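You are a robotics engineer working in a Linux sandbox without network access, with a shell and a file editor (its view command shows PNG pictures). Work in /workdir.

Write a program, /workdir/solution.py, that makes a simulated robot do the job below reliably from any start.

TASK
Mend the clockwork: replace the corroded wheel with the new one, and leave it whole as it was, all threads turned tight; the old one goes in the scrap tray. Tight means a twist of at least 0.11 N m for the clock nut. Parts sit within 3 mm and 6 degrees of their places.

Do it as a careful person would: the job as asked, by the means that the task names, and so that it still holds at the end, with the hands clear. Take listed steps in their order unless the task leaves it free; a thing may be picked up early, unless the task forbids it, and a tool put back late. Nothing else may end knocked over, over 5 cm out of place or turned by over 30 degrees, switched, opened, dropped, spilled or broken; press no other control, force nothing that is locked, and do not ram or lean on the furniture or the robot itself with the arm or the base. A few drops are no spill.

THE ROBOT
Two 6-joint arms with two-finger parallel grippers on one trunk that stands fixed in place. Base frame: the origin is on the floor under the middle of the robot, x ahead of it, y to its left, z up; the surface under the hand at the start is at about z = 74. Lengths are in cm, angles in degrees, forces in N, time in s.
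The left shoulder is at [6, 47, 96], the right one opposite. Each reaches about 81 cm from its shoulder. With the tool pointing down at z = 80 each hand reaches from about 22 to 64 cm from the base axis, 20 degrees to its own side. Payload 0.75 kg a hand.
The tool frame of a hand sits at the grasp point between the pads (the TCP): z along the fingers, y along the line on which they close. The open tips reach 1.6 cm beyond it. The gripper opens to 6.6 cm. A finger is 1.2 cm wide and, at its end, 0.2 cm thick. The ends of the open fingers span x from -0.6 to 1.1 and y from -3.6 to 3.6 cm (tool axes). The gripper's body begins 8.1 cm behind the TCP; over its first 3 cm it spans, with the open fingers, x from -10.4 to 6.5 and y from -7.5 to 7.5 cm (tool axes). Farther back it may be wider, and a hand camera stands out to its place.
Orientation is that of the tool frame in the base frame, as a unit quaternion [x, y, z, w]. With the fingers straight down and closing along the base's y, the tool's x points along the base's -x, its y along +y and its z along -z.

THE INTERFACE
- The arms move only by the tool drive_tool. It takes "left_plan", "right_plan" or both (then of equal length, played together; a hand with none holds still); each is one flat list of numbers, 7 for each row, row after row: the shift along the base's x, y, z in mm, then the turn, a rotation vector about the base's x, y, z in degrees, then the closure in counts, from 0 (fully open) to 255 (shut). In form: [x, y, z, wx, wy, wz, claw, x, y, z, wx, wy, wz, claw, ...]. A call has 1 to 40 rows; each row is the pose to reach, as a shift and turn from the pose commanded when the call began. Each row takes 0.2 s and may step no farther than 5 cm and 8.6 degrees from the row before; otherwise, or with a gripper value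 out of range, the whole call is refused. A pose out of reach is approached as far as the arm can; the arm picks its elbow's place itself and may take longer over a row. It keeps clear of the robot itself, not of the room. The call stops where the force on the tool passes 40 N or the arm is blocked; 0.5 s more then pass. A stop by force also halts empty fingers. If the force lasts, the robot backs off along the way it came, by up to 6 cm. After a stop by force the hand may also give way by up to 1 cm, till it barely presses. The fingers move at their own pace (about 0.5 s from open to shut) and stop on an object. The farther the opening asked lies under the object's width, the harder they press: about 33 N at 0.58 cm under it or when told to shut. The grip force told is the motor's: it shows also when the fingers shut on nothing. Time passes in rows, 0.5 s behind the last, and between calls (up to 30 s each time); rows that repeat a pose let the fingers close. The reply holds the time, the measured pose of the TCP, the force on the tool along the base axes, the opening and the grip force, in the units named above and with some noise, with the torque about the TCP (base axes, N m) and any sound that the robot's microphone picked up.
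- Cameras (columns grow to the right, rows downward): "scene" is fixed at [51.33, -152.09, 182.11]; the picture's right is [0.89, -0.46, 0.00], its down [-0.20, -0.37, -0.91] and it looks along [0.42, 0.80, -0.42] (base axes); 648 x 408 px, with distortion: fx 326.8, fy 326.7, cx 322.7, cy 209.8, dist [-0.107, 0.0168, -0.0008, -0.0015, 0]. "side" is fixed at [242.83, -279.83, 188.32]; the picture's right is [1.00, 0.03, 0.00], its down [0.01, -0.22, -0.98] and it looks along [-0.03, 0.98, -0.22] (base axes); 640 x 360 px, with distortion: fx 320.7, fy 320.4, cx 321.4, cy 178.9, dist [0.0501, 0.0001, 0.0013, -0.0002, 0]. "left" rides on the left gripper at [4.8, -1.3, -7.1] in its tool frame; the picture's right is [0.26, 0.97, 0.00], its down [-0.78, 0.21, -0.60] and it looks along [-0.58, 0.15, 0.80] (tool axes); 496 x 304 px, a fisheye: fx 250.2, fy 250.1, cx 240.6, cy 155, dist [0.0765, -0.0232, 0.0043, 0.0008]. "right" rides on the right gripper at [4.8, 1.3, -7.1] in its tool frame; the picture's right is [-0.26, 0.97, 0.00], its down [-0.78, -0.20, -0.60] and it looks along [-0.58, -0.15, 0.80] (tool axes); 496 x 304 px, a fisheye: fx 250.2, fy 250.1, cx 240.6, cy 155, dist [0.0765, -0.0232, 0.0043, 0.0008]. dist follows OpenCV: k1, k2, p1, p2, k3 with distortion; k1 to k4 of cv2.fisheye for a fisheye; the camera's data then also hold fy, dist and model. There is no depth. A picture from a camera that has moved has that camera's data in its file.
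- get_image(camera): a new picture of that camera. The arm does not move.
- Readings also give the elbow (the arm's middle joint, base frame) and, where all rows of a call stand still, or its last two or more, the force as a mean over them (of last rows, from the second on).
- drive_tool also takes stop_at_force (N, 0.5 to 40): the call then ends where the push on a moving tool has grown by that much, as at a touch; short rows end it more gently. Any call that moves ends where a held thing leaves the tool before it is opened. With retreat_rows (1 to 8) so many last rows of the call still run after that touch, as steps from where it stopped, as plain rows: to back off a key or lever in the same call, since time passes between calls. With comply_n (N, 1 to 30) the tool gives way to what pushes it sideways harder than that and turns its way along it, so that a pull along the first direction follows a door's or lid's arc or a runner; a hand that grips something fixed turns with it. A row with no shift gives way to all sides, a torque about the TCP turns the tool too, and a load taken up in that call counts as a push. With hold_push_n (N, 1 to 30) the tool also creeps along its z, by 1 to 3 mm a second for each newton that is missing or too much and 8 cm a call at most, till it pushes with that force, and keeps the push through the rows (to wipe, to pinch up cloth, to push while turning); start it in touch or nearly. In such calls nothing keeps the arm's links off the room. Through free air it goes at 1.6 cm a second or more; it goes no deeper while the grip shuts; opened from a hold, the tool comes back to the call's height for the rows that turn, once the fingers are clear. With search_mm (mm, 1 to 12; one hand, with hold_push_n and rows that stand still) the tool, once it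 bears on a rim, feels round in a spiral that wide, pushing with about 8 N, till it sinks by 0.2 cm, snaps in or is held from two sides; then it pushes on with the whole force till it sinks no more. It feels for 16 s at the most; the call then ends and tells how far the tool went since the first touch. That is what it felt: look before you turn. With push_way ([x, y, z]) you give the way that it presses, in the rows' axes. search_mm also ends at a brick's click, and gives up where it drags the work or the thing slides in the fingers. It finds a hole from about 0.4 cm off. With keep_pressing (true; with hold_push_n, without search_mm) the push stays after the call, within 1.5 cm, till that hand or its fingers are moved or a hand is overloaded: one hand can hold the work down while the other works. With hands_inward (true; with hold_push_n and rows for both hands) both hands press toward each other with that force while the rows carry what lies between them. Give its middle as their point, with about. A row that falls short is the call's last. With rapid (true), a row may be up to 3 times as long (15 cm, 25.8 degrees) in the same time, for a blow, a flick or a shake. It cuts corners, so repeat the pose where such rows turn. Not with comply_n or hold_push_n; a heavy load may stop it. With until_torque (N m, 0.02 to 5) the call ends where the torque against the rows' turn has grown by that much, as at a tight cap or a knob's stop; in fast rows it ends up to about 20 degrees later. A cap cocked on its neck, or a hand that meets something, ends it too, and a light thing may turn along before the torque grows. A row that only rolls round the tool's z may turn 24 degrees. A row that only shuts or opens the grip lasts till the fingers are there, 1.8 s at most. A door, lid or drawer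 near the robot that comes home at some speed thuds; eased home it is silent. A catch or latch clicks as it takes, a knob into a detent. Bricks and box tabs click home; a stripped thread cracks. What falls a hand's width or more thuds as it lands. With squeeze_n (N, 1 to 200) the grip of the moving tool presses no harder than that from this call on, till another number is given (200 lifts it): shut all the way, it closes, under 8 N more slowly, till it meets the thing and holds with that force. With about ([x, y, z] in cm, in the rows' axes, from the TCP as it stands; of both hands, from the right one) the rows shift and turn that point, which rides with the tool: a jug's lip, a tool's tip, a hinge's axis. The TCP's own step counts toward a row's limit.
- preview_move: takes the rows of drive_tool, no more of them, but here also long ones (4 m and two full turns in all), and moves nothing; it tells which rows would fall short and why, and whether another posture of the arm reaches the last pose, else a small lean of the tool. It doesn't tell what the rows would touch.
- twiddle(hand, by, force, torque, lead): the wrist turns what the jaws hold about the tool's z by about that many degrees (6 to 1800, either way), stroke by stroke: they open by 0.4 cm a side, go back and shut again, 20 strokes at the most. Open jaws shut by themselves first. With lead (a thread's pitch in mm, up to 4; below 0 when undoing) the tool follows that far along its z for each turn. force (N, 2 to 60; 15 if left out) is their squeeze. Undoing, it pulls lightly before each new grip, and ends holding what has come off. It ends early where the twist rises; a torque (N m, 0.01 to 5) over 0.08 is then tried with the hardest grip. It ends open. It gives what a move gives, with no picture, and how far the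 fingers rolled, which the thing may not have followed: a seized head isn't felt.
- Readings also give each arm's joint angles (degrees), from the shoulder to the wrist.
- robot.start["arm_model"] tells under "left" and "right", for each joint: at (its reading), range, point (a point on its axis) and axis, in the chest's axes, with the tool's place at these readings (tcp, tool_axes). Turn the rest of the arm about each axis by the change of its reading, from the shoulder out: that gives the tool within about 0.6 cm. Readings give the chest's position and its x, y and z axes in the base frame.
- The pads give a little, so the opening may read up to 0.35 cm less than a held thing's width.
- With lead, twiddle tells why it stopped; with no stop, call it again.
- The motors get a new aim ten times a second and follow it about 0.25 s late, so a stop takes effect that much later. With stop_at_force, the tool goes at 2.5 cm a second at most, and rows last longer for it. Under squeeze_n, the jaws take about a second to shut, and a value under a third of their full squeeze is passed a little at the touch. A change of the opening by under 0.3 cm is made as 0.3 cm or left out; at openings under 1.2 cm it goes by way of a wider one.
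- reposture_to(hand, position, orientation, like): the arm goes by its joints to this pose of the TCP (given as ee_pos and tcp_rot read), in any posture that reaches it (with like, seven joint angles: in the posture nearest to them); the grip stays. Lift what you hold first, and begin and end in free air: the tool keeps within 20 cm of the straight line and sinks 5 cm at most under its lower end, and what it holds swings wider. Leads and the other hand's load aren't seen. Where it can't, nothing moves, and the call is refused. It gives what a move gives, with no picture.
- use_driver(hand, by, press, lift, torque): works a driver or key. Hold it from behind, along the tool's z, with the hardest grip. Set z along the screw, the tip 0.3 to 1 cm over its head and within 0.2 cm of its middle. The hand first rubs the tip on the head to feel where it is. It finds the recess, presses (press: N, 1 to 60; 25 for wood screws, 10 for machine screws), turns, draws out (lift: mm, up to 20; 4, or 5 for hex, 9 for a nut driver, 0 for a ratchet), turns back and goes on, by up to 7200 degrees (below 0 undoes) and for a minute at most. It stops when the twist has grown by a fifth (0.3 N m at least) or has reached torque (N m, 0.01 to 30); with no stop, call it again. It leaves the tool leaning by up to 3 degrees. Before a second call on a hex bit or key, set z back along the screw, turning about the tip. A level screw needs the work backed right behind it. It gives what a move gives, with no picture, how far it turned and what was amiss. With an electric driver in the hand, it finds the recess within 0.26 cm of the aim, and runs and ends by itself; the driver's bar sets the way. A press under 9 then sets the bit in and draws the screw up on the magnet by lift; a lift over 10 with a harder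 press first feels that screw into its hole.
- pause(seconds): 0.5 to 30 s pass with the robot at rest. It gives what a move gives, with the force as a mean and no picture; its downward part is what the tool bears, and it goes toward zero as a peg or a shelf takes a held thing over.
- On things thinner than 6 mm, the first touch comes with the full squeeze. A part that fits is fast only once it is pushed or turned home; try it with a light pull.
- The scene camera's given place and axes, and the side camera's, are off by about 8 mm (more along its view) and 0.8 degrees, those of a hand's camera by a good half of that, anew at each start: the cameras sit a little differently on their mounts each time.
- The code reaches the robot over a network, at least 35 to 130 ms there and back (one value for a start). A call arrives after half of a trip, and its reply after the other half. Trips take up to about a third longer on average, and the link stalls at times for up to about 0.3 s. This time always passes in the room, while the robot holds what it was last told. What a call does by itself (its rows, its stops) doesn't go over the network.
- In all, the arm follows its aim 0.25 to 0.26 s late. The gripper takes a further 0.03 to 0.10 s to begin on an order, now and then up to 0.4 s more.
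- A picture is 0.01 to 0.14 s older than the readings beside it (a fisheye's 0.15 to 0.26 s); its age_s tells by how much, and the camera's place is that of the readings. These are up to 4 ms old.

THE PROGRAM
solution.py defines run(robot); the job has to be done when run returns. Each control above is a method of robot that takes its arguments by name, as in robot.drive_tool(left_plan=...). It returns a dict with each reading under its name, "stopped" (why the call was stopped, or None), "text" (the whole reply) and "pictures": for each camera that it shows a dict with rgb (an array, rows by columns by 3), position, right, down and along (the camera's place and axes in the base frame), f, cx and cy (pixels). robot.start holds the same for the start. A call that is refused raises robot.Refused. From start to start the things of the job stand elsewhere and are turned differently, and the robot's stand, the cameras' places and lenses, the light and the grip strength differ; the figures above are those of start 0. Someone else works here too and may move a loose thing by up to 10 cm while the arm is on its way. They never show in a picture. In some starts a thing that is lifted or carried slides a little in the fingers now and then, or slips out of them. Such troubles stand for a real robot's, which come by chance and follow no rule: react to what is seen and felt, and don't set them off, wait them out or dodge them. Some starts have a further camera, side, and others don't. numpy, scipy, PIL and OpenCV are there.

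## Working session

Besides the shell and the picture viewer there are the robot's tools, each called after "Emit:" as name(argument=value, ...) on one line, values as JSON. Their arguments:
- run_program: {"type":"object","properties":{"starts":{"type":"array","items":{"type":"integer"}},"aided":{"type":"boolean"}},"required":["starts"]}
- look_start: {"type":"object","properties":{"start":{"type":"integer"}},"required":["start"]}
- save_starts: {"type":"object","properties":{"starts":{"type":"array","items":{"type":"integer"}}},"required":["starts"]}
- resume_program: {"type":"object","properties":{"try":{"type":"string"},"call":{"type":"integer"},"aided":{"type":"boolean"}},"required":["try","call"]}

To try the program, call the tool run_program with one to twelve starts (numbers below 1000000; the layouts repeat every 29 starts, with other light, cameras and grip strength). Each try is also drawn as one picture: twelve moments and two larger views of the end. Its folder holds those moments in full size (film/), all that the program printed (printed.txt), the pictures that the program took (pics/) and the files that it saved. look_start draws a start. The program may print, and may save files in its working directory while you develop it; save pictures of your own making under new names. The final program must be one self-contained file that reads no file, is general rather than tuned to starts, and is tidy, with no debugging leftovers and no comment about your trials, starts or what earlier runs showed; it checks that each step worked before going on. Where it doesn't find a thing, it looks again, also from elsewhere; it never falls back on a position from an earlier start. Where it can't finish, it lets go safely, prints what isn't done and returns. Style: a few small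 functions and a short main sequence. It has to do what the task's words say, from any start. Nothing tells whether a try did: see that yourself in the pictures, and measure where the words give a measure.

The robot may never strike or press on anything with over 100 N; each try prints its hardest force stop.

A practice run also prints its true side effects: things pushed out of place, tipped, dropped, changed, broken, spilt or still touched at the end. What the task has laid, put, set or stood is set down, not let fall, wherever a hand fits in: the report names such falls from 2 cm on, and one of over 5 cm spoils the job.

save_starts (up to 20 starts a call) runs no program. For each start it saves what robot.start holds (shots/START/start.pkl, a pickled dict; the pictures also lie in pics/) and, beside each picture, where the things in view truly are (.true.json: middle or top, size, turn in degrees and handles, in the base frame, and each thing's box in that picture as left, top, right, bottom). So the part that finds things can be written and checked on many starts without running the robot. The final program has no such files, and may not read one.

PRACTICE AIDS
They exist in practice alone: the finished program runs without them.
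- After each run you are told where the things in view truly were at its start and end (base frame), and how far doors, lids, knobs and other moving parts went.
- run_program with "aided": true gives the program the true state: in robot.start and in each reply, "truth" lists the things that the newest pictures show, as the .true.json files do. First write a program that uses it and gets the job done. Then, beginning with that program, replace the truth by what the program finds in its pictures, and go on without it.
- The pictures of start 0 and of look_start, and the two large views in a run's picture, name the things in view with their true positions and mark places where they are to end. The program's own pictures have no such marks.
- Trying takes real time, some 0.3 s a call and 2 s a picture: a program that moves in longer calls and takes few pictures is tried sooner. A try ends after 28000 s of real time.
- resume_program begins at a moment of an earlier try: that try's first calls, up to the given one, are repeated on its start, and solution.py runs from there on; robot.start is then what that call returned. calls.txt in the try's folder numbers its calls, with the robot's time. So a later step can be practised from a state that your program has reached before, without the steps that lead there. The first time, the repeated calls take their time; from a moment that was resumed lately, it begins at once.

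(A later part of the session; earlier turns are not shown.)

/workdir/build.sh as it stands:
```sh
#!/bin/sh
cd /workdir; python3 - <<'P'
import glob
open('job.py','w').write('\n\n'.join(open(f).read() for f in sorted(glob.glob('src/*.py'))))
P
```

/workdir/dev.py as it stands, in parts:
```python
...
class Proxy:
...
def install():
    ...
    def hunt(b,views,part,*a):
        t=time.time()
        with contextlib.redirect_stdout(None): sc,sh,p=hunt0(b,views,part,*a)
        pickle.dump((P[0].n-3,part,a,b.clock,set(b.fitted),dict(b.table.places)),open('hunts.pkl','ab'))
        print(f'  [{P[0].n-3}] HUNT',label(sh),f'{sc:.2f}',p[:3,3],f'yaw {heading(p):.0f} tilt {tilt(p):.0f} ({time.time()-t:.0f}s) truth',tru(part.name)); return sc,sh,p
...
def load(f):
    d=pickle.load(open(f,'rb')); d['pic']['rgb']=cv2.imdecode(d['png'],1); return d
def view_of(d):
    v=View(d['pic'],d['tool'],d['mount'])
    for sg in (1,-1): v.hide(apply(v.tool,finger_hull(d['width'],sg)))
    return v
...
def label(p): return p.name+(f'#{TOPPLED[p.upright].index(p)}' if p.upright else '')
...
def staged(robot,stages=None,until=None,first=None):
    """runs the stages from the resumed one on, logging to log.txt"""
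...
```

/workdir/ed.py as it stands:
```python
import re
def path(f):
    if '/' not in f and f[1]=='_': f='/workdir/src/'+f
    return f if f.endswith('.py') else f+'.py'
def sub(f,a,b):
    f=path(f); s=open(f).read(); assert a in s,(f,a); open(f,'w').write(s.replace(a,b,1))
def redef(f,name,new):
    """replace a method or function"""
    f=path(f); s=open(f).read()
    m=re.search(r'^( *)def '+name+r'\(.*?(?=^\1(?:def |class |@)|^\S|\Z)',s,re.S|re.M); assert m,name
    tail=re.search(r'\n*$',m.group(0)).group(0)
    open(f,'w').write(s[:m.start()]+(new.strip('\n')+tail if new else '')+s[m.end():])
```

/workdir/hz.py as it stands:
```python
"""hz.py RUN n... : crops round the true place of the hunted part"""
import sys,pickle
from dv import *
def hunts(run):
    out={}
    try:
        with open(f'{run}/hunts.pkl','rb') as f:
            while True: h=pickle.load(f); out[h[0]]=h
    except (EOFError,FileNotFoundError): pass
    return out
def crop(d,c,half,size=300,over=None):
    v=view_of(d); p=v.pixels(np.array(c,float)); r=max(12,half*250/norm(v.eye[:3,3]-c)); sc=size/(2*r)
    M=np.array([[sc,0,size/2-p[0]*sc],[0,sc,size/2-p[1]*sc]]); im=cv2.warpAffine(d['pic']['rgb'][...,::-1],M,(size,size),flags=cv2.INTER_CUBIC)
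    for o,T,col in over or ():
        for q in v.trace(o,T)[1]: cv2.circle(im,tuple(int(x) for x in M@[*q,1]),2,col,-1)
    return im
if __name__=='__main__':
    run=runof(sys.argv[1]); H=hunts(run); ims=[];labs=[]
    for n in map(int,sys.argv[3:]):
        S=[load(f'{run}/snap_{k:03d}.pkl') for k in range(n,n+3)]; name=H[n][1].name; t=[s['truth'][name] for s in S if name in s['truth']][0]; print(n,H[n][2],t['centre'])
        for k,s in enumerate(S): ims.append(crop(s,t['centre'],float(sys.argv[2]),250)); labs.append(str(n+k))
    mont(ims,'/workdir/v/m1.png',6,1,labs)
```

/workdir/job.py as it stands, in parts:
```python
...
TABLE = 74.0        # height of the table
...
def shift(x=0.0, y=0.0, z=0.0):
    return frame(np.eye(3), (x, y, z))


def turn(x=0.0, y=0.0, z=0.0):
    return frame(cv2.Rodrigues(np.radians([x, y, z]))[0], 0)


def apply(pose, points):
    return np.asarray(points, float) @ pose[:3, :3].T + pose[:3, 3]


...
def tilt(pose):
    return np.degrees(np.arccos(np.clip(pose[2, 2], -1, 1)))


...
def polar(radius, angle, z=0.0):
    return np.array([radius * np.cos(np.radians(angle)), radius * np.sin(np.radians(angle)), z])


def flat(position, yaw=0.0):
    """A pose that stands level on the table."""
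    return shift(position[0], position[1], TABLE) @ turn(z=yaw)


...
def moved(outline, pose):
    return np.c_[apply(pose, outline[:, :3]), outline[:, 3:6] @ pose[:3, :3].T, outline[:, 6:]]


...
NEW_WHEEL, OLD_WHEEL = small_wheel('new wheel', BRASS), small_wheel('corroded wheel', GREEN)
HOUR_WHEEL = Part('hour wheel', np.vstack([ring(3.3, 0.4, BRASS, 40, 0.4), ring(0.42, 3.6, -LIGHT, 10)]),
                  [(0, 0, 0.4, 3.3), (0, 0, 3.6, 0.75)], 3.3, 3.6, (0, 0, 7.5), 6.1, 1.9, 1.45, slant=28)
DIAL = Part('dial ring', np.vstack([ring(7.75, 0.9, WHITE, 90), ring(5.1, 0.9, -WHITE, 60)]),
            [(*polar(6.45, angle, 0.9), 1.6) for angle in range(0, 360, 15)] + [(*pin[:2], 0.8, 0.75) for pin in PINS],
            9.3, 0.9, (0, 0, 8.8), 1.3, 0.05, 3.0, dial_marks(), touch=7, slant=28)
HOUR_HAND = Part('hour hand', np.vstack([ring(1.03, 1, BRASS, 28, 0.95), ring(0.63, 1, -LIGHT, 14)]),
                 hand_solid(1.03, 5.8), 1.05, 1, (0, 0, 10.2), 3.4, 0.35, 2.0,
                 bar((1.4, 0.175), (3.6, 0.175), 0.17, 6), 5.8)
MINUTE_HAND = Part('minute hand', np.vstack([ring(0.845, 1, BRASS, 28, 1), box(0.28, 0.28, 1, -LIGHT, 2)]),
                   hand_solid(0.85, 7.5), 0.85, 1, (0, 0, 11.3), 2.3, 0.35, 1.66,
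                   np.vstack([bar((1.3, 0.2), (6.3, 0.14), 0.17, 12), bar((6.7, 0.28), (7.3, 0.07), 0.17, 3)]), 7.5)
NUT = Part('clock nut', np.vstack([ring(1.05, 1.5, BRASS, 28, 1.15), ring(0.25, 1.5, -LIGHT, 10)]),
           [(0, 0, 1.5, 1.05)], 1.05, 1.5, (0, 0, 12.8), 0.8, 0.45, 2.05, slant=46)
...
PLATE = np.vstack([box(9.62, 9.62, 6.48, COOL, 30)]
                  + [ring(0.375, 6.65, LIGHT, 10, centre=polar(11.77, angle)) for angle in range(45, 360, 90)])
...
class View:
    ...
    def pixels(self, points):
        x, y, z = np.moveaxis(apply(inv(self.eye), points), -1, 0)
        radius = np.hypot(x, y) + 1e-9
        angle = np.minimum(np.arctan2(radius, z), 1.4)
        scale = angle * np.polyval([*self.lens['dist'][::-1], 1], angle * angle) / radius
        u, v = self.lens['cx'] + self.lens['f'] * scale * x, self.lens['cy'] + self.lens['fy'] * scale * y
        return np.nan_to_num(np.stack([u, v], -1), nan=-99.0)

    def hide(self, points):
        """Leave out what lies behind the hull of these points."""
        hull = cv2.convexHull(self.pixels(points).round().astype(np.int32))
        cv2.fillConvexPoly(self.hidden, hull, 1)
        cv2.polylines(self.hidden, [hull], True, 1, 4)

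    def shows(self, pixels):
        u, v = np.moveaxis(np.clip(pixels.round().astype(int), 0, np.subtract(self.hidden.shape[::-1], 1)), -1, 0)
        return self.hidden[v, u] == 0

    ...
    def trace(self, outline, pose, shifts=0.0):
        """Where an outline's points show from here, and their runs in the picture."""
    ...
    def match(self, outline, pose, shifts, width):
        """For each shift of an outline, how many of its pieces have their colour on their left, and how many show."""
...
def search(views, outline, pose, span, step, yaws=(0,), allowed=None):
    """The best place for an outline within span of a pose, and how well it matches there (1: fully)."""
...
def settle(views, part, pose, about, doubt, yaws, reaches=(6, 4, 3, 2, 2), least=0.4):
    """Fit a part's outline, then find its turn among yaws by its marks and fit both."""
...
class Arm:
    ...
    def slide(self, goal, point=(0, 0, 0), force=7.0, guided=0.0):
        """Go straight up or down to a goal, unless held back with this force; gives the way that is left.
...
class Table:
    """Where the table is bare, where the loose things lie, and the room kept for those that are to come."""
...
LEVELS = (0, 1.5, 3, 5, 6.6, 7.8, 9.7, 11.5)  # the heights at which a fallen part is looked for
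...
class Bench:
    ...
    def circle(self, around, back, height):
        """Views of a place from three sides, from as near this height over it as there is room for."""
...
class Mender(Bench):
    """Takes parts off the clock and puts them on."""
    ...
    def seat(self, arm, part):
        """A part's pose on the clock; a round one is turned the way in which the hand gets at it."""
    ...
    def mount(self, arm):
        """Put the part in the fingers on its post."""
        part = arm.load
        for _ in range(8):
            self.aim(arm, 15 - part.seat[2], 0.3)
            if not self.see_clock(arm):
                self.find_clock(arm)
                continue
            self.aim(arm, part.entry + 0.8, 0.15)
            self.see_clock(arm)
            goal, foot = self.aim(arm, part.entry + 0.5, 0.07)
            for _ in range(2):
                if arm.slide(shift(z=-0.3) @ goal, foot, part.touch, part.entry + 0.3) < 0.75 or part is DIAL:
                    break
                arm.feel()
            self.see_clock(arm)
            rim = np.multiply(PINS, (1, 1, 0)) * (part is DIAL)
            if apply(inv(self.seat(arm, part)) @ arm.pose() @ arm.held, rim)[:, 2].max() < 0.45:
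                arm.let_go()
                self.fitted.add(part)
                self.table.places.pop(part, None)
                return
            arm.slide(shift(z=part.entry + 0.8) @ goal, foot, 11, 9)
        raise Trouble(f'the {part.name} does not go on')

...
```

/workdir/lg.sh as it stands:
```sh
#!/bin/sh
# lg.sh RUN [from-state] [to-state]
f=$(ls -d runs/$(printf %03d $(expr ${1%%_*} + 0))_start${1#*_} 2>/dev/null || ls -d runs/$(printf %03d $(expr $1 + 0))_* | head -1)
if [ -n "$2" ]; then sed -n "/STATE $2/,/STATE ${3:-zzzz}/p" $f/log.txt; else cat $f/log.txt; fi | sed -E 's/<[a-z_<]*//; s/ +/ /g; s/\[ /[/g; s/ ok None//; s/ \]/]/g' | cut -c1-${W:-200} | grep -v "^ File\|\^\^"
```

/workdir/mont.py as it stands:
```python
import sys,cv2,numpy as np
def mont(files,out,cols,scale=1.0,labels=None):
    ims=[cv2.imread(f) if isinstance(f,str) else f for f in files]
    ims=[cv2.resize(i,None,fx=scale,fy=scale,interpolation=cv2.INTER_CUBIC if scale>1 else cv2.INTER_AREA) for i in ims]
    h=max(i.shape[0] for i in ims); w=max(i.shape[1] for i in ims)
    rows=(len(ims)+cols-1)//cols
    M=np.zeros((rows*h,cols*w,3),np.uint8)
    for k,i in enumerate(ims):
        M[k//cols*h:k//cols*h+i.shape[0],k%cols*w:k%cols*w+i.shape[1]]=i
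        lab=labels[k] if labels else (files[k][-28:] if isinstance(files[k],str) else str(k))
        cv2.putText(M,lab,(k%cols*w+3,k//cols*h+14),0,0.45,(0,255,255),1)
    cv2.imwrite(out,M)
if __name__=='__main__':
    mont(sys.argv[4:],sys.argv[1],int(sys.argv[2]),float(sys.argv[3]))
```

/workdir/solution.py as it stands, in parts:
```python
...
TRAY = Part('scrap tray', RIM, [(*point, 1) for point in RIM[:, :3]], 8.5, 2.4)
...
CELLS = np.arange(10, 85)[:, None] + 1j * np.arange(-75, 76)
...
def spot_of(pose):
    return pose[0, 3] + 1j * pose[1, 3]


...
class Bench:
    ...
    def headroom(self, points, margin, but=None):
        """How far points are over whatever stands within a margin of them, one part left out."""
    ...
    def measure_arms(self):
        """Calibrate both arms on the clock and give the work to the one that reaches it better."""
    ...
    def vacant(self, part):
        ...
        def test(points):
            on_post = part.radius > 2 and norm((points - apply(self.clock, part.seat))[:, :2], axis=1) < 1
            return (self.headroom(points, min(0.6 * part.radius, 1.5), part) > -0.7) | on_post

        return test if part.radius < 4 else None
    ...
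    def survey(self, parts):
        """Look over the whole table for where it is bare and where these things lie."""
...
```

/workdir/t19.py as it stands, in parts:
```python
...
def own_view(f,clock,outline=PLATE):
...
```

View /workdir/v/m2.png

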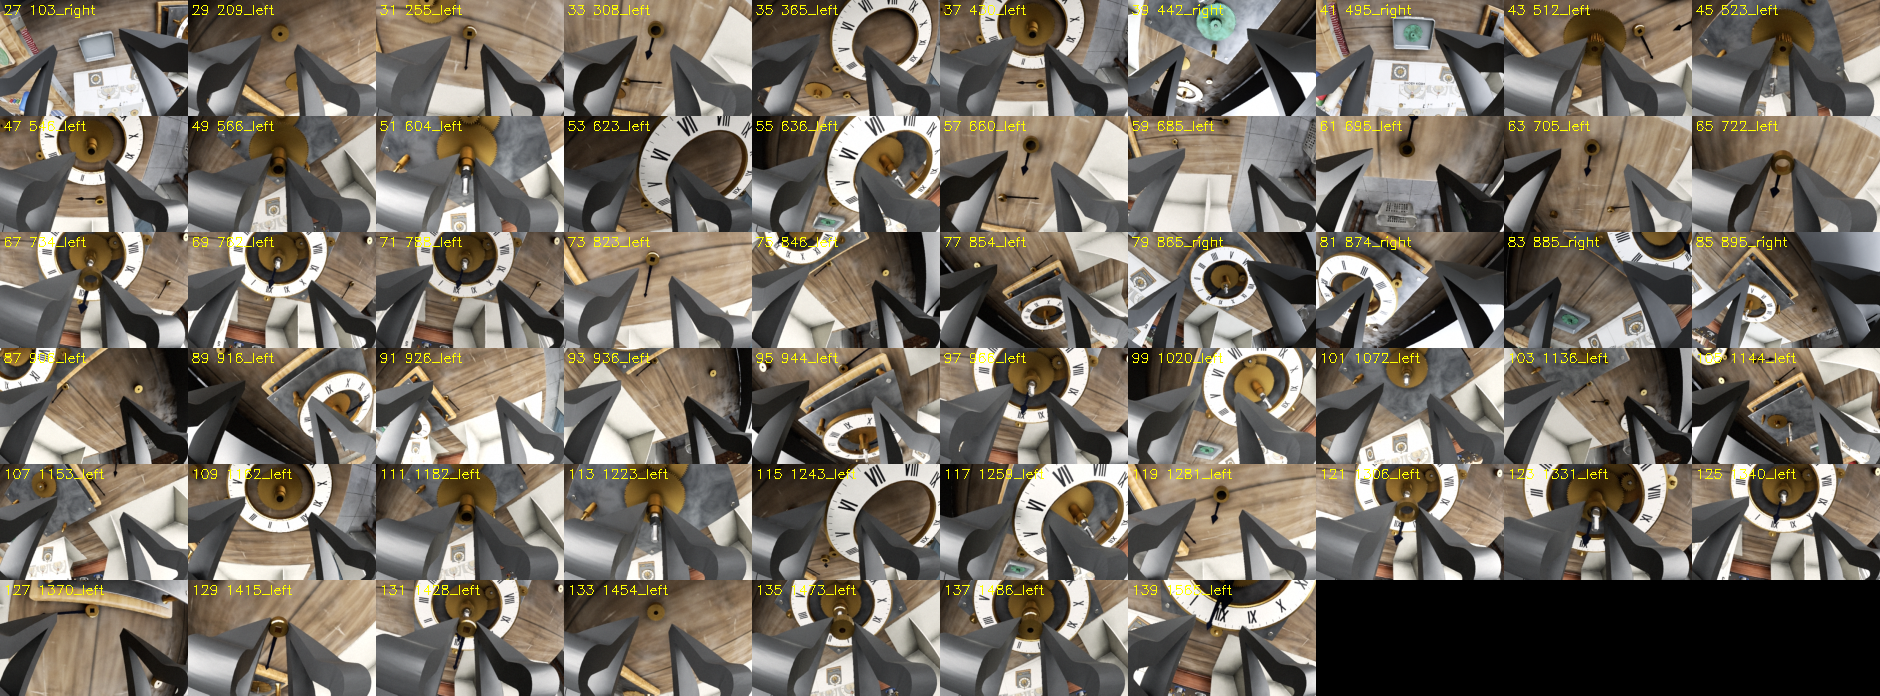

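View /workdir/v/m1.png

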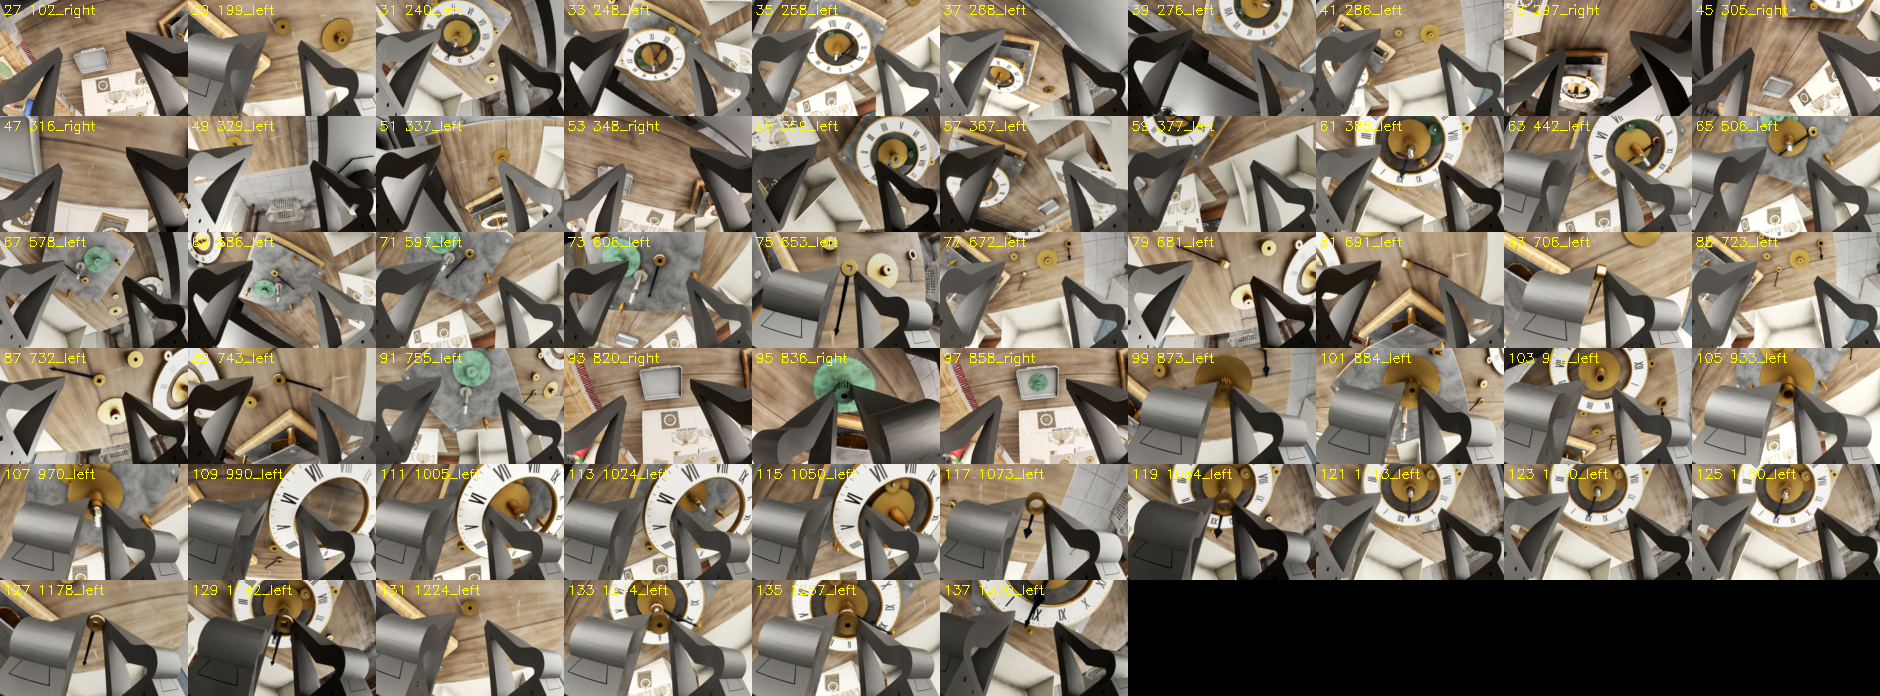

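```bash
cd /workdir; cat > t20.py <<'E'
"""builds cases.pkl: hunts with truth"""
from t19 import *
from hz import hunts
cases=[]
def bench(clock,fitted,places):
    b=Mender.__new__(Mender); b.clock=clock; b.fitted=set(fitted); b.table=Table(); b.table.places=dict(places); return b
for f in sorted(glob.glob('runs/*/hunts.pkl')):
    run=f[:-10]
    for n,h in hunts(run).items():
        S=[load(f'{run}/snap_{k:03d}.pkl') for k in range(n,n+3)]; t=[s['truth'][h[1].name]['centre'] for s in S if h[1].name in s['truth']]
        cases.append((f'{run[5:]}:{n}',bench(*h[3:6]),[view_of(s) for s in S],h[1],h[2],t[0] if t else None))
def own(run,firsts,clock,fitted,places,part,truth):
    fs=sorted(glob.glob(f'runs/{run}/pics/*.png'),key=lambda f:int(f.split('/')[-1].split('_')[0]))
    ol=np.vstack([PLATE,moved(DIAL.outline,shift(*DIAL.seat) if DIAL in fitted else inv(clock)@places[DIAL])]) if DIAL in fitted or DIAL in places else PLATE
    for i in firsts:
        vs=[own_view(f,clock,ol) for f in fs[i:i+3]]; sh=[round(float(s),2) for _,s in vs]; vs=[v for v,_ in vs]
        around=np.mean([apply(v.tool,(-7,0,0)) for v in vs],0)*(1,1,0)+(0,0,TABLE); print(run,i,sh,around)
        if min(sh)>0.45: cases.append((f'{run}:{i}',bench(clock,fitted,places),vs,part,(around,14,LEVELS),truth))
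dial=flat((37.6,32.5),43)@shift(x=-0.66)
own('065_start110',(36,39,42,45,51,54),flat((48.2,9.3),5),{OLD_WHEEL},{DIAL:dial,NEW_WHEEL:flat((54.4,33.5))},HOUR_WHEEL,(40.4,21.4,77.3))
own('065_start111',range(74,96,3),flat((39,0),1),{NEW_WHEEL,HOUR_WHEEL,DIAL,HOUR_HAND},{},MINUTE_HAND,None)
own('065_start137',(31,34,37,40),flat((40.4,3.3),28),{OLD_WHEEL,HOUR_WHEEL,DIAL,HOUR_HAND},{NEW_WHEEL:flat((43.2,30.7))},MINUTE_HAND,None)
own('065_start120',(79,85,88),flat((44.1,7.9),-5),{NEW_WHEEL,HOUR_WHEEL,DIAL,HOUR_HAND,MINUTE_HAND},{},NUT,None)
pickle.dump(cases,open('cases.pkl','wb')); print(len(cases))
E
python3 t20.py; cat > t21.py <<'E'
from dev import *
from multiprocessing import Pool
C=pickle.load(open('cases.pkl','rb'))
def one(k):
    name,b,vs,part,args,truth=C[k]; t=time.time(); cv2.setNumThreads(1)
    sc,sh,p=b.hunt(vs,part,*args)
    mid=apply(p,(0.43*sh.blade+0.66*(part is DIAL),0,sh.height/2))
    return f"{name:18s} {'far ' if args[1]>5 else 'near'} {label(sh):15s} {sc:.2f} {p[:3,3]} tilt {tilt(p):.0f} off {norm(mid-truth) if truth is not None else -1:.1f} {time.time()-t:.0f}s"
if __name__=='__main__':
    ks=[k for k,c in enumerate(C) if all(a in c[0]+c[3].name for a in sys.argv[1:])]
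    with Pool(8) as pool: print('\n'.join(pool.map(one,ks,1)))
E
nproc; OMP_NUM_THREADS=1 OPENBLAS_NUM_THREADS=1 timeout 550 python3 t21.py > h0.txt; cat h0.txt
```

```text
065_start110 36 [0.72, 0.66, 0.73] [42.3  20.92 74.  ]
065_start110 39 [0.84, 0.94, 0.74] [47.85  8.87 74.  ]
065_start110 42 [0.77, 0.76, 0.92] [34.36  9.21 74.  ]
065_start110 45 [0.8, 0.71, 0.79] [47.92 28.09 74.  ]
065_start110 51 [1.0, 0.94, 0.78] [38.42 40.94 74.  ]
065_start110 54 [0.97, 0.73, 0.78] [47.89 29.86 74.  ]
065_start111 74 [0.12, 0.82, 0.73] [41.07 14.63 74.  ]
065_start111 77 [0.67, 0.76, 0.79] [38.82  4.82 74.  ]
065_start111 80 [0.82, 0.63, 0.64] [36.15 -3.31 74.  ]
065_start111 83 [0.81, 0.88, 0.64] [30.14 -4.54 74.  ]
065_start111 86 [0.7, 0.77, 0.67] [34.48  7.54 74.  ]
065_start111 89 [0.72, 0.93, 0.83] [35.72 14.93 74.  ]
065_start111 92 [0.67, 0.81, 0.88] [43.94 14.07 74.  ]
065_start111 95 [0.71, 0.72, 0.55] [43.11  2.55 74.  ]
065_start137 31 [0.87, 0.71, 0.69] [41.18  6.22 74.  ]
065_start137 34 [0.74, 0.75, 0.72] [40.47  3.22 74.  ]
065_start137 37 [0.8, 0.57, 0.91] [26.69  3.5  74.  ]
065_start137 40 [0.97, 0.79, 0.59] [40.96 21.96 74.  ]
065_start120 79 [0.74, 0.86, 0.75] [44.11  7.83 74.  ]
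065_start120 85 [0.71, 0.84, 0.74] [44.22  7.83 74.  ]
065_start120 88 [0.62, 0.86, 0.89] [41.13 -0.71 74.  ]
233
2multiprocessing.pool.RemoteTraceback: 
"""
Traceback (most recent call last):
  File "/workdir/t21.py", line 6, in one
    sc,sh,p=b.hunt(vs,part,*args)
            ~~~~~~^^^^^^^^^^^^^^^
TypeError: Bench.hunt() missing 1 required positional argument: 'levels'
"""

The above exception was the direct cause of the following exception:

Traceback (most recent call last):
  File "/workdir/t21.py", line 11, in <module>
    with Pool(8) as pool: print('\n'.join(pool.map(one,ks,1)))
                                          ~~~~~~~~^^^^^^^^^^
TypeError: Bench.hunt() missing 1 required positional argument: 'levels'
```

```bash
cd /workdir; sed -i "s/range(74,96,3)/(75,78,84,87,90,93)/; s/glob.glob('runs\/\*\/hunts.pkl')/glob.glob('runs\/060*\/hunts.pkl')+glob.glob('runs\/059*\/hunts.pkl')/" t20.py; sed -i 's/Pool(8)/Pool(2)/' t21.py; python3 t20.py | tail -15; OMP_NUM_THREADS=1 OPENBLAS_NUM_THREADS=1 timeout 500 python3 t21.py > h0.txt; cat h0.txt
```

```text
065_start110 54 [0.97, 0.73, 0.78] [47.89 29.86 74.  ]
065_start111 75 [0.82, 0.73, 0.67] [39.79 14.01 74.  ]
065_start111 78 [0.76, 0.79, 0.82] [38.92  0.25 74.  ]
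065_start111 84 [0.88, 0.64, 0.7] [25.08  0.42 74.  ]
065_start111 87 [0.77, 0.67, 0.72] [35.12  9.89 74.  ]
065_start111 90 [0.93, 0.83, 0.67] [39.31 18.5  74.  ]
065_start111 93 [0.81, 0.88, 0.71] [43.1  10.38 74.  ]
065_start137 31 [0.87, 0.71, 0.69] [41.18  6.22 74.  ]
065_start137 34 [0.74, 0.75, 0.72] [40.47  3.22 74.  ]
065_start137 37 [0.8, 0.57, 0.91] [26.69  3.5  74.  ]
065_start137 40 [0.97, 0.79, 0.59] [40.96 21.96 74.  ]
065_start120 79 [0.74, 0.86, 0.75] [44.11  7.83 74.  ]
065_start120 85 [0.71, 0.84, 0.74] [44.22  7.83 74.  ]
065_start120 88 [0.62, 0.86, 0.89] [41.13 -0.71 74.  ]
38
059_start78:1      far  minute hand     0.74 [ 45.54 -33.23  73.93] tilt 2 off 0.6 31s
059_start78:4      near minute hand     0.83 [ 45.44 -33.26  74.11] tilt 1 off 0.7 11s
059_start78:9      far  minute hand#1   0.40 [ 47.12 -30.99  74.33] tilt 12 off 1.4 31s
059_start78:12     near minute hand#1   0.60 [ 47.06 -31.13  74.29] tilt 4 off 0.9 10s
059_start78:17     far  minute hand     0.64 [ 46.48 -32.6   74.07] tilt 7 off 0.7 27s
059_start78:20     near minute hand#0   0.82 [ 46.41 -32.74  74.26] tilt 8 off 0.7 9s
059_start78:27     far  minute hand#2   0.21 [ 46.49 -32.84  74.09] tilt 7 off 3.0 30s
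059_start78:30     near minute hand#2   0.22 [ 46.48 -32.97  74.21] tilt 5 off 3.9 11s
059_start78:33     far  minute hand#2   0.25 [ 31.36 -12.28  80.12] tilt 4 off 26.9 27s
059_start78:36     near minute hand     0.09 [ 30.78 -12.31  79.48] tilt 15 off 28.7 11s
059_start78:39     far  minute hand#2   0.19 [ 39.84 -24.94  81.79] tilt 6 off 8.8 31s
059_start78:42     near minute hand#2   0.07 [ 41.27 -26.01  83.48] tilt 2 off 8.6 12s
059_start78:45     far  minute hand#2   0.12 [40.44  0.9  80.74] tilt 10 off 31.9 33s
060_start89:58     far  hour hand       0.77 [37.88 38.68 74.12] tilt 5 off 0.2 36s
060_start89:61     near hour hand       0.80 [37.78 38.81 74.27] tilt 0 off 0.3 11s
060_start95:65     far  hour hand       0.94 [ 40.46 -31.1   74.05] tilt 3 off 0.7 33s
060_start95:68     near hour hand       0.93 [ 40.43 -31.12  74.17] tilt 2 off 0.6 11s
060_start96:54     far  dial ring       0.84 [ 37.73 -27.94  75.13] tilt 6 off 0.9 6s
060_start96:57     near dial ring       0.81 [ 37.72 -27.99  75.25] tilt 6 off 0.9 3s
065_start110:36    far  hour wheel      0.15 [40.07 20.36 76.01] tilt 19 off 1.0 3s
065_start110:39    far  hour wheel      0.13 [59.67 15.01 78.54] tilt 41 off 21.6 3s
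065_start110:42    far  hour wheel      0.10 [40.04 21.48 76.61] tilt 28 off 1.5 3s
065_start110:45    far  hour wheel      0.20 [40.44 20.52 76.08] tilt 22 off 0.5 3s
065_start110:51    far  hour wheel      0.12 [37.14 31.14 85.08] tilt 26 off 14.5 3s
065_start110:54    far  hour wheel      0.54 [40.55 20.62 75.94] tilt 31 off 0.2 3s
065_start111:75    far  minute hand     0.15 [34.04  6.78 83.54] tilt 2 off -1.0 29s
065_start111:78    far  minute hand     0.18 [ 36.4  -10.52  80.19] tilt 1 off -1.0 25s
065_start111:84    far  minute hand#0   0.19 [35.7   8.75 80.56] tilt 0 off -1.0 30s
065_start111:87    far  minute hand     0.11 [37.08  3.88 83.6 ] tilt 9 off -1.0 27s
065_start111:90    far  minute hand#1   0.20 [30.66 10.16 79.25] tilt 8 off -1.0 34s
065_start111:93    far  minute hand#2   0.43 [41.29 12.06 73.91] tilt 1 off -1.0 30s
065_start137:31    far  minute hand#1   0.19 [54.97 11.97 73.9 ] tilt 8 off -1.0 27s
065_start137:34    far  minute hand#0   0.14 [ 54.06 -11.02  85.55] tilt 8 off -1.0 26s
065_start137:37    far  minute hand#2   0.12 [20.38 10.55 73.61] tilt 1 off -1.0 31s
065_start137:40    far  minute hand     0.16 [35.39 11.43 85.51] tilt 6 off -1.0 32s
065_start120:79    far  clock nut       0.21 [39.94  7.53 80.41] tilt 8 off -1.0 32s
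065_start120:85    far  clock nut       0.24 [39.63  1.01 83.84] tilt 53 off -1.0 31s
065_start120:88    far  clock nut#1     0.20 [42.71 12.85 83.51] tilt 6 off -1.0 38s
```

```bash
cd /workdir; cat > e4.py <<'E'
from ed import *
redef('f_bench','matches','''    def sightlines(self, views, shape, height):
        """The ways to see a shape at this height: as it shows or gilded, without what the clock's plate hides."""
        if height < TABLE + 4:
            views = [view.without(apply(self.clock, PLATE[:, :3])) for view in views]
        gilded = [view.gilded() for view in views]
        return [gilded] if shape.on_side else [views, gilded] if shape in (NEW_WHEEL, HOUR_WHEEL) else [views]

    def matches(self, views, shape, around, span, levels):
        """The likeliest poses of one shape of a part, near a place and at these levels over it, with their scores."""
        wide, vacant = shape.radius > 2, self.vacant(shape)
        yaws = range(0, 180 if shape.blade else 360, 20) if shape.on_side else (0,)
        leans = [np.eye(4)] + [turn(*polar(shape.slant, way)) for way in range(0, 360, 45) if shape.slant]
        sketch, step = shape.outline[::len(shape.outline) // 60 + 1], np.clip(shape.radius / 4, 0.3, 0.9)
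        guesses = [(seen, *search(seen, sketch, shift(*around) @ shift(z=z) @ lean, span, step, yaws, vacant))
                   for z in levels for seen in self.sightlines(views, shape, around[2] + z) for lean in leans]
        outline = shape.outline if wide or shape.marks is None else np.vstack([shape.outline, shape.marks])
        for seen, guess, _ in sorted(guesses, key=lambda found: -found[2])[:24 if wide else 8]:
            pose, share = settle(seen, shape, guess, guess, (1, 1, 1, 10, 10, 10), range(360),
                                 (12, 8, 6) * wide + (4, 3, 2, 2), 0.18 if wide else 0.3)
            yield share * search(seen, outline, pose, 0, 0.15, allowed=vacant)[1], shape, pose
''')
sub('c_vision','''    def shows(self, pixels):''','''    def without(self, points):
        view = copy(self)
        view.hidden = self.hidden.copy()
        view.hide(points)
        return view

    def shows(self, pixels):''')
sub('g_work','''                if arm.slide(shift(z=-0.3) @ goal, foot, part.touch, part.entry + 0.3) < 0.75 or part is DIAL:
                    break
''','''                left = arm.slide(shift(z=-0.3) @ goal, foot, part.touch, part.entry + 0.3)
                if left < 0.75 or part in (DIAL, NUT):      # these two have no rim to feel round on
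                    break
''')
sub('g_work','''            if apply(inv(self.seat(arm, part)) @ arm.pose() @ arm.held, rim)[:, 2].max() < 0.45:
''','''            gaps = apply(inv(self.seat(arm, part)) @ arm.pose() @ arm.held, rim) - rim
            if gaps[:, 2].max() < 0.45 and norm(gaps.mean(0)[:2]) < 0.45:
''')
E
python3 e4.py; ./build.sh; OMP_NUM_THREADS=1 OPENBLAS_NUM_THREADS=1 timeout 570 python3 t21.py > h1.txt; paste <(cut -c1-45 h0.txt) <(cut -c24- h1.txt)
```

```text
059_start78:1      far  minute hand     0.74 	 minute hand     0.74 [ 45.54 -33.23  73.93] tilt 2 off 0.6 34s
059_start78:4      near minute hand     0.83 	 minute hand     0.83 [ 45.44 -33.26  74.11] tilt 1 off 0.7 11s
059_start78:9      far  minute hand#1   0.40 	 minute hand#1   0.40 [ 47.12 -30.99  74.33] tilt 12 off 1.4 32s
059_start78:12     near minute hand#1   0.60 	 minute hand#1   0.60 [ 47.06 -31.13  74.29] tilt 4 off 0.9 11s
059_start78:17     far  minute hand     0.64 	 minute hand     0.64 [ 46.48 -32.6   74.07] tilt 7 off 0.7 33s
059_start78:20     near minute hand#0   0.82 	 minute hand#0   0.82 [ 46.41 -32.74  74.26] tilt 8 off 0.7 11s
059_start78:27     far  minute hand#2   0.21 	 minute hand#2   0.21 [ 46.49 -32.84  74.09] tilt 7 off 3.0 32s
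059_start78:30     near minute hand#2   0.22 	 minute hand#2   0.22 [ 46.48 -32.97  74.21] tilt 5 off 3.9 10s
059_start78:33     far  minute hand#2   0.25 	 minute hand#2   0.25 [ 31.36 -12.28  80.12] tilt 4 off 26.9 25s
059_start78:36     near minute hand     0.09 	 minute hand     0.09 [ 30.78 -12.31  79.48] tilt 15 off 28.7 11s
059_start78:39     far  minute hand#2   0.19 	 minute hand#2   0.19 [ 39.84 -24.94  81.79] tilt 6 off 8.8 30s
059_start78:42     near minute hand#2   0.07 	 minute hand#2   0.07 [ 41.27 -26.01  83.48] tilt 2 off 8.6 11s
059_start78:45     far  minute hand#2   0.12 	 minute hand#2   0.12 [40.44  0.9  80.74] tilt 10 off 31.9 32s
060_start89:58     far  hour hand       0.77 	 hour hand       0.77 [37.88 38.68 74.12] tilt 5 off 0.2 35s
060_start89:61     near hour hand       0.80 	 hour hand       0.80 [37.78 38.81 74.27] tilt 0 off 0.3 11s
060_start95:65     far  hour hand       0.94 	 hour hand       0.94 [ 40.46 -31.1   74.05] tilt 3 off 0.7 34s
060_start95:68     near hour hand       0.93 	 hour hand       0.93 [ 40.43 -31.12  74.17] tilt 2 off 0.6 11s
060_start96:54     far  dial ring       0.84 	 dial ring       0.84 [ 37.73 -27.94  75.13] tilt 6 off 0.9 12s
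060_start96:57     near dial ring       0.81 	 dial ring       0.81 [ 37.72 -27.99  75.25] tilt 6 off 0.9 9s
065_start110:36    far  hour wheel      0.15 	 hour wheel      0.18 [40.07 20.35 76.01] tilt 19 off 1.0 6s
065_start110:39    far  hour wheel      0.13 	 hour wheel      0.22 [41.78 20.57 78.07] tilt 46 off 2.4 5s
065_start110:42    far  hour wheel      0.10 	 hour wheel      0.17 [39.99 21.23 76.05] tilt 10 off 0.6 6s
065_start110:45    far  hour wheel      0.20 	 hour wheel      0.59 [40.48 20.43 75.86] tilt 34 off 0.1 7s
065_start110:51    far  hour wheel      0.12 	 hour wheel      0.12 [37.14 31.14 85.08] tilt 26 off 14.5 7s
065_start110:54    far  hour wheel      0.54 	 hour wheel      0.55 [40.55 20.63 75.95] tilt 31 off 0.2 7s
065_start111:75    far  minute hand     0.15 	 minute hand     0.15 [34.04  6.78 83.54] tilt 2 off -1.0 28s
065_start111:78    far  minute hand     0.18 	 minute hand#0   0.33 [41.43 12.14 73.52] tilt 13 off -1.0 24s
065_start111:84    far  minute hand#0   0.19 	 minute hand#0   0.19 [35.7   8.75 80.56] tilt 0 off -1.0 29s
065_start111:87    far  minute hand     0.11 	 minute hand     0.11 [37.08  3.88 83.6 ] tilt 9 off -1.0 27s
065_start111:90    far  minute hand#1   0.20 	 minute hand#1   0.20 [30.66 10.16 79.25] tilt 8 off -1.0 30s
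065_start111:93    far  minute hand#2   0.43 	 minute hand#2   0.43 [41.29 12.06 73.91] tilt 1 off -1.0 27s
065_start137:31    far  minute hand#1   0.19 	 minute hand#1   0.19 [54.97 11.97 73.9 ] tilt 8 off -1.0 24s
065_start137:34    far  minute hand#0   0.14 	 minute hand#0   0.14 [ 54.06 -11.02  85.55] tilt 8 off -1.0 24s
065_start137:37    far  minute hand#2   0.12 	 minute hand     0.21 [19.68  1.87 77.96] tilt 1 off -1.0 27s
065_start137:40    far  minute hand     0.16 	 minute hand     0.16 [35.39 11.43 85.51] tilt 6 off -1.0 31s
065_start120:79    far  clock nut       0.21 	 clock nut       0.21 [39.94  7.53 80.41] tilt 8 off -1.0 30s
065_start120:85    far  clock nut       0.24 	 clock nut       0.24 [39.63  1.01 83.84] tilt 53 off -1.0 30s
065_start120:88    far  clock nut#1     0.20 	 clock nut#1     0.20 [42.71 12.85 83.51] tilt 6 off -1.0 34s
```

```bash
cd /workdir; cat > t22.py <<'E'
from dev import *
from mont import mont
C={c[0]:c for c in pickle.load(open('cases.pkl','rb'))}
_,b,vs,part,args,_=C['065_start110:45']; T=b.hunt(vs,part,*args)[2]
ims=[];labs=[]
for n in 36,39,42:
  for g in 0,1:
    for v in b.sightlines(C[f'065_start110:{n}'][2],part,75)[g]:
        m,s=v.match(part.outline,T,np.zeros((1,1,3)),0.15); m2,s2=v.match(part.outline,T,np.zeros((1,1,3)),0.8)
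        p=v.pixels(T[:3,3]); sc=3; M=np.array([[sc,0,150-p[0]*sc],[0,sc,150-p[1]*sc]]); im=cv2.warpAffine(np.clip(v.rgb[...,::-1],0,255).astype(np.uint8),M,(300,300),flags=cv2.INTER_CUBIC)
        px=v.trace(part.outline,T)[1]
        for q,o in zip(px,v.shows(px)): cv2.circle(im,tuple(int(x) for x in M@[*q,1]),2,(0,0,255) if o else (255,0,0),-1)
        ims.append(im); labs.append(f'{n} {m[0]:.0f}/{s[0]} coarse {m2[0]:.0f}/{s2[0]}')
mont(ims,'v/m1.png',6,1,labs)
E
python3 t22.py
```

```text
(no output)
```

View /workdir/v/m1.png

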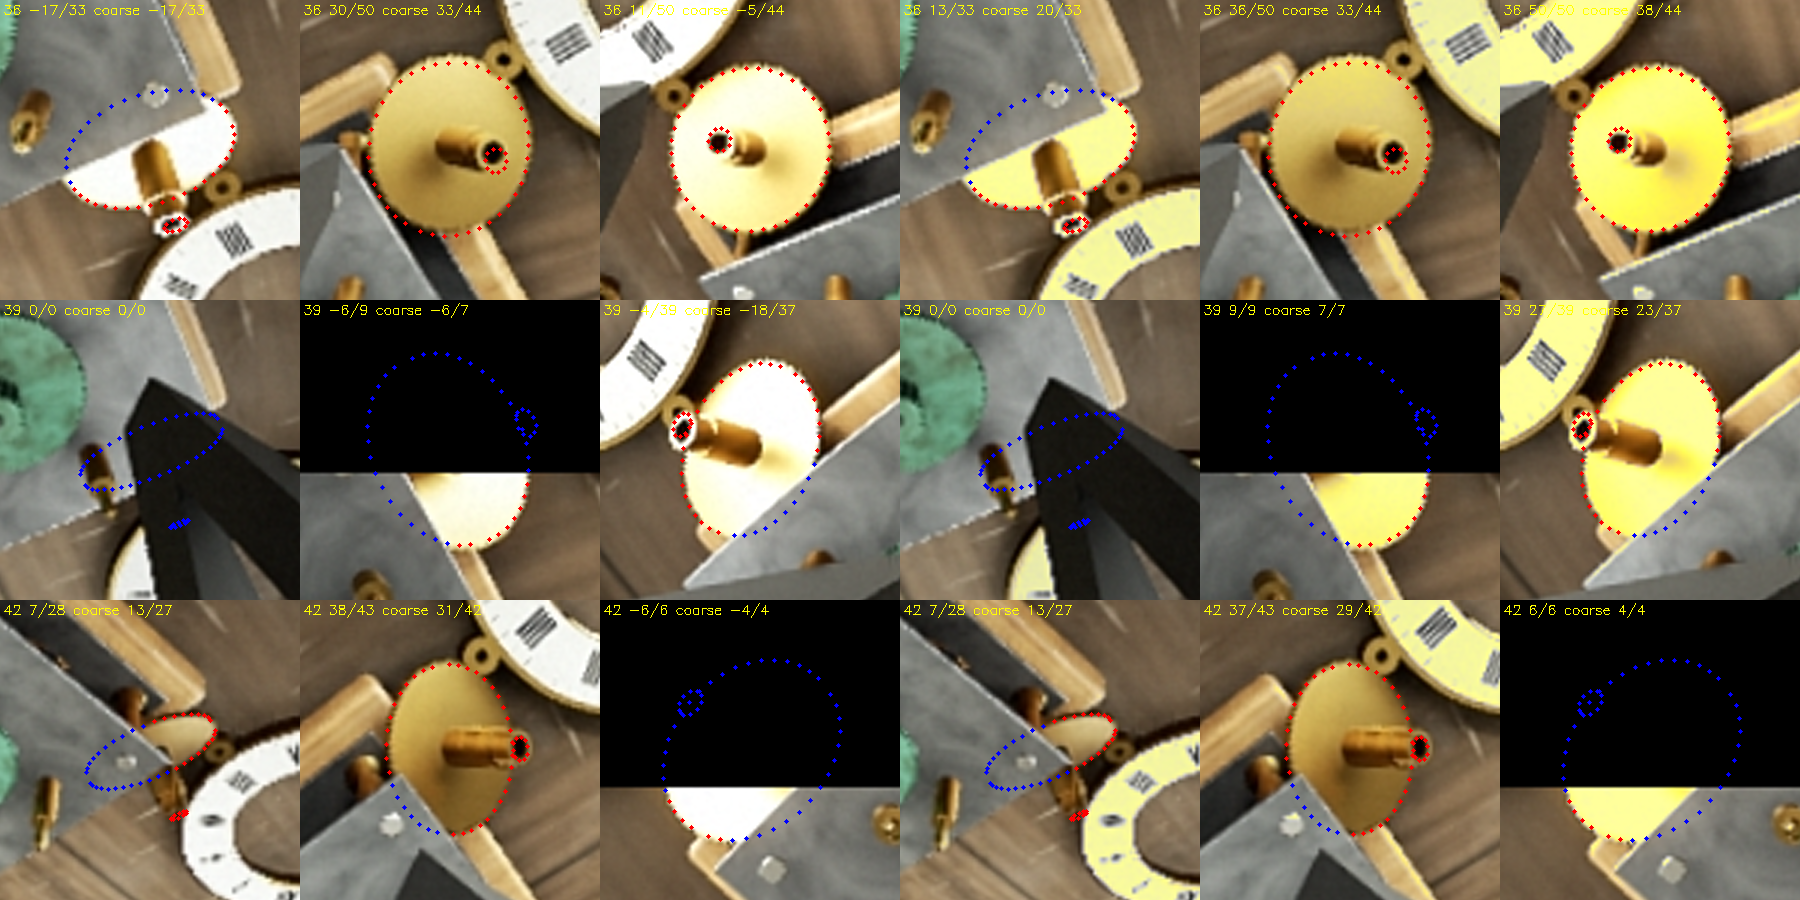

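```bash
cd /workdir; cat > e5.py <<'E'
from ed import *
sub('f_bench','''            return (self.headroom(points, min(0.6 * part.radius, 1.5), part) > -0.7) | on_post
''','''            return (self.headroom(points, min(0.6 * part.radius, 1.5), part) > -max(0.4 * part.radius, 0.7)) | on_post
''')
E
python3 e5.py; ./build.sh; OMP_NUM_THREADS=1 OPENBLAS_NUM_THREADS=1 timeout 570 python3 t21.py wheel; cat > x7.py <<'E'
import sys; sys.path.insert(0,'/workdir')
import dev
from dev import *
def begin(robot):
    install(); P[0]=p=Proxy(robot); B[0]=Mender(p); return B[0],None
dev.begin=begin
def first(b):
    b.fitted={OLD_WHEEL}; b.measure_arms(); t=b.table
    t.places.update({DIAL:flat((37.6,32.5),43)@shift(x=-0.66),MINUTE_HAND:flat((30,12.2),269)@shift(x=-3.3),HOUR_HAND:flat((50.6,40.2),-1)@shift(x=-2.3),NUT:flat((32.2,1))})
    b.survey([TRAY,NEW_WHEEL]); t.wood|=abs(CELLS-spot_of(t.places[DIAL]))<9; t.kept[DIAL]=t.places[DIAL]
    b.stage=2; b.fell=(HOUR_WHEEL,flat((42.3,20.9))@shift(z=10))
def run(robot): staged(robot,first=first)
E
cp x7.py solution.py
```

```text
065_start110:36    far  hour wheel      0.66 [40.41 20.39 75.59] tilt 34 off 0.2 7s
065_start110:39    far  hour wheel      0.22 [41.78 20.57 78.07] tilt 46 off 2.4 6s
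065_start110:42    far  hour wheel      0.45 [40.4  20.49 75.74] tilt 33 off 0.1 7s
065_start110:45    far  hour wheel      0.60 [40.48 20.43 75.84] tilt 33 off 0.0 7s
065_start110:51    far  hour wheel      0.30 [53.62 32.63 74.71] tilt 10 off 17.4 9s
065_start110:54    far  hour wheel      0.61 [40.51 20.36 75.74] tilt 34 off 0.1 8s
```

Emit:
resume_program(try="065_start110", call=500, aided=true)

```text
start 110: the program ran to its end; ended at 832 s after 85 calls; force stops 0; side effects: none; picture: runs/066_start110/film.png
truly, at the start (base frame, cm): clock movement middle [48.2, 9.3, 80.8], turned -85.0 degrees; hour wheel middle [48.2, 9.3, 83.3], turned -85.0 degrees; new wheel middle [54.4, 33.5, 74.9], turned -20.0 degrees; dial ring middle [48.8, 9.4, 83.2], turned -85.0 degrees; clock nut middle [48.2, 9.3, 87.1], turned -85.0 degrees; corroded wheel middle [44.9, 12.0, 81.7], turned -85.0 degrees; scrap tray top [52.0, -36.0, 74.4], turned -90.0 degrees; scrap tray middle [52.0, -36.0, 75.2], turned -90.0 degrees; leaflet middle [74.1, 24.5, 87.3], turned 90.0 degrees
truly, at the end (base frame, cm): clock movement middle [48.2, 9.3, 80.8], turned -85.0 degrees; hour wheel middle [40.4, 21.4, 77.3], turned -95.0 degrees; new wheel middle [54.4, 33.5, 74.9], turned -20.0 degrees; dial ring middle [37.6, 32.5, 74.4], turned -47.0 degrees; minute hand middle [30.0, 12.2, 74.5], turned 179.0 degrees; hour hand middle [50.6, 40.2, 74.5], turned -91.0 degrees; clock nut middle [32.2, 1.0, 74.7], turned -74.0 degrees; corroded wheel middle [44.9, 12.0, 81.7], turned -85.0 degrees; scrap tray top [52.0, -36.0, 74.4], turned -90.0 degrees; scrap tray middle [52.0, -36.0, 75.2], turned -90.0 degrees
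done None Trouble('the scrap tray was not found') lost [] calls 85 pics 26 real 108
```

```bash
cd /workdir; cp old/solution_065.py solution.py; cat sl.sh; grep -h "HUNT\|HOLD\|>>\|STATE\|truth hour wheel\|Error" runs/066_start110/log.txt | cut -c1-170 | head -70
```

```text
#!/bin/sh
# short log
W=170 ./lg.sh "$@" | grep -v "servo\|\] fit\|\] search\|slide \|roll \|GAP\|truth clock movement\|truth corroded\|truth scrap" | sed -E 's/ z \[[0-9., ]*\]//; s/ F \[.*//'
      truth hour wheel [40.4, 21.4, 77.3] yaw -5 tilt 32 z [73.8, 80.7]
```

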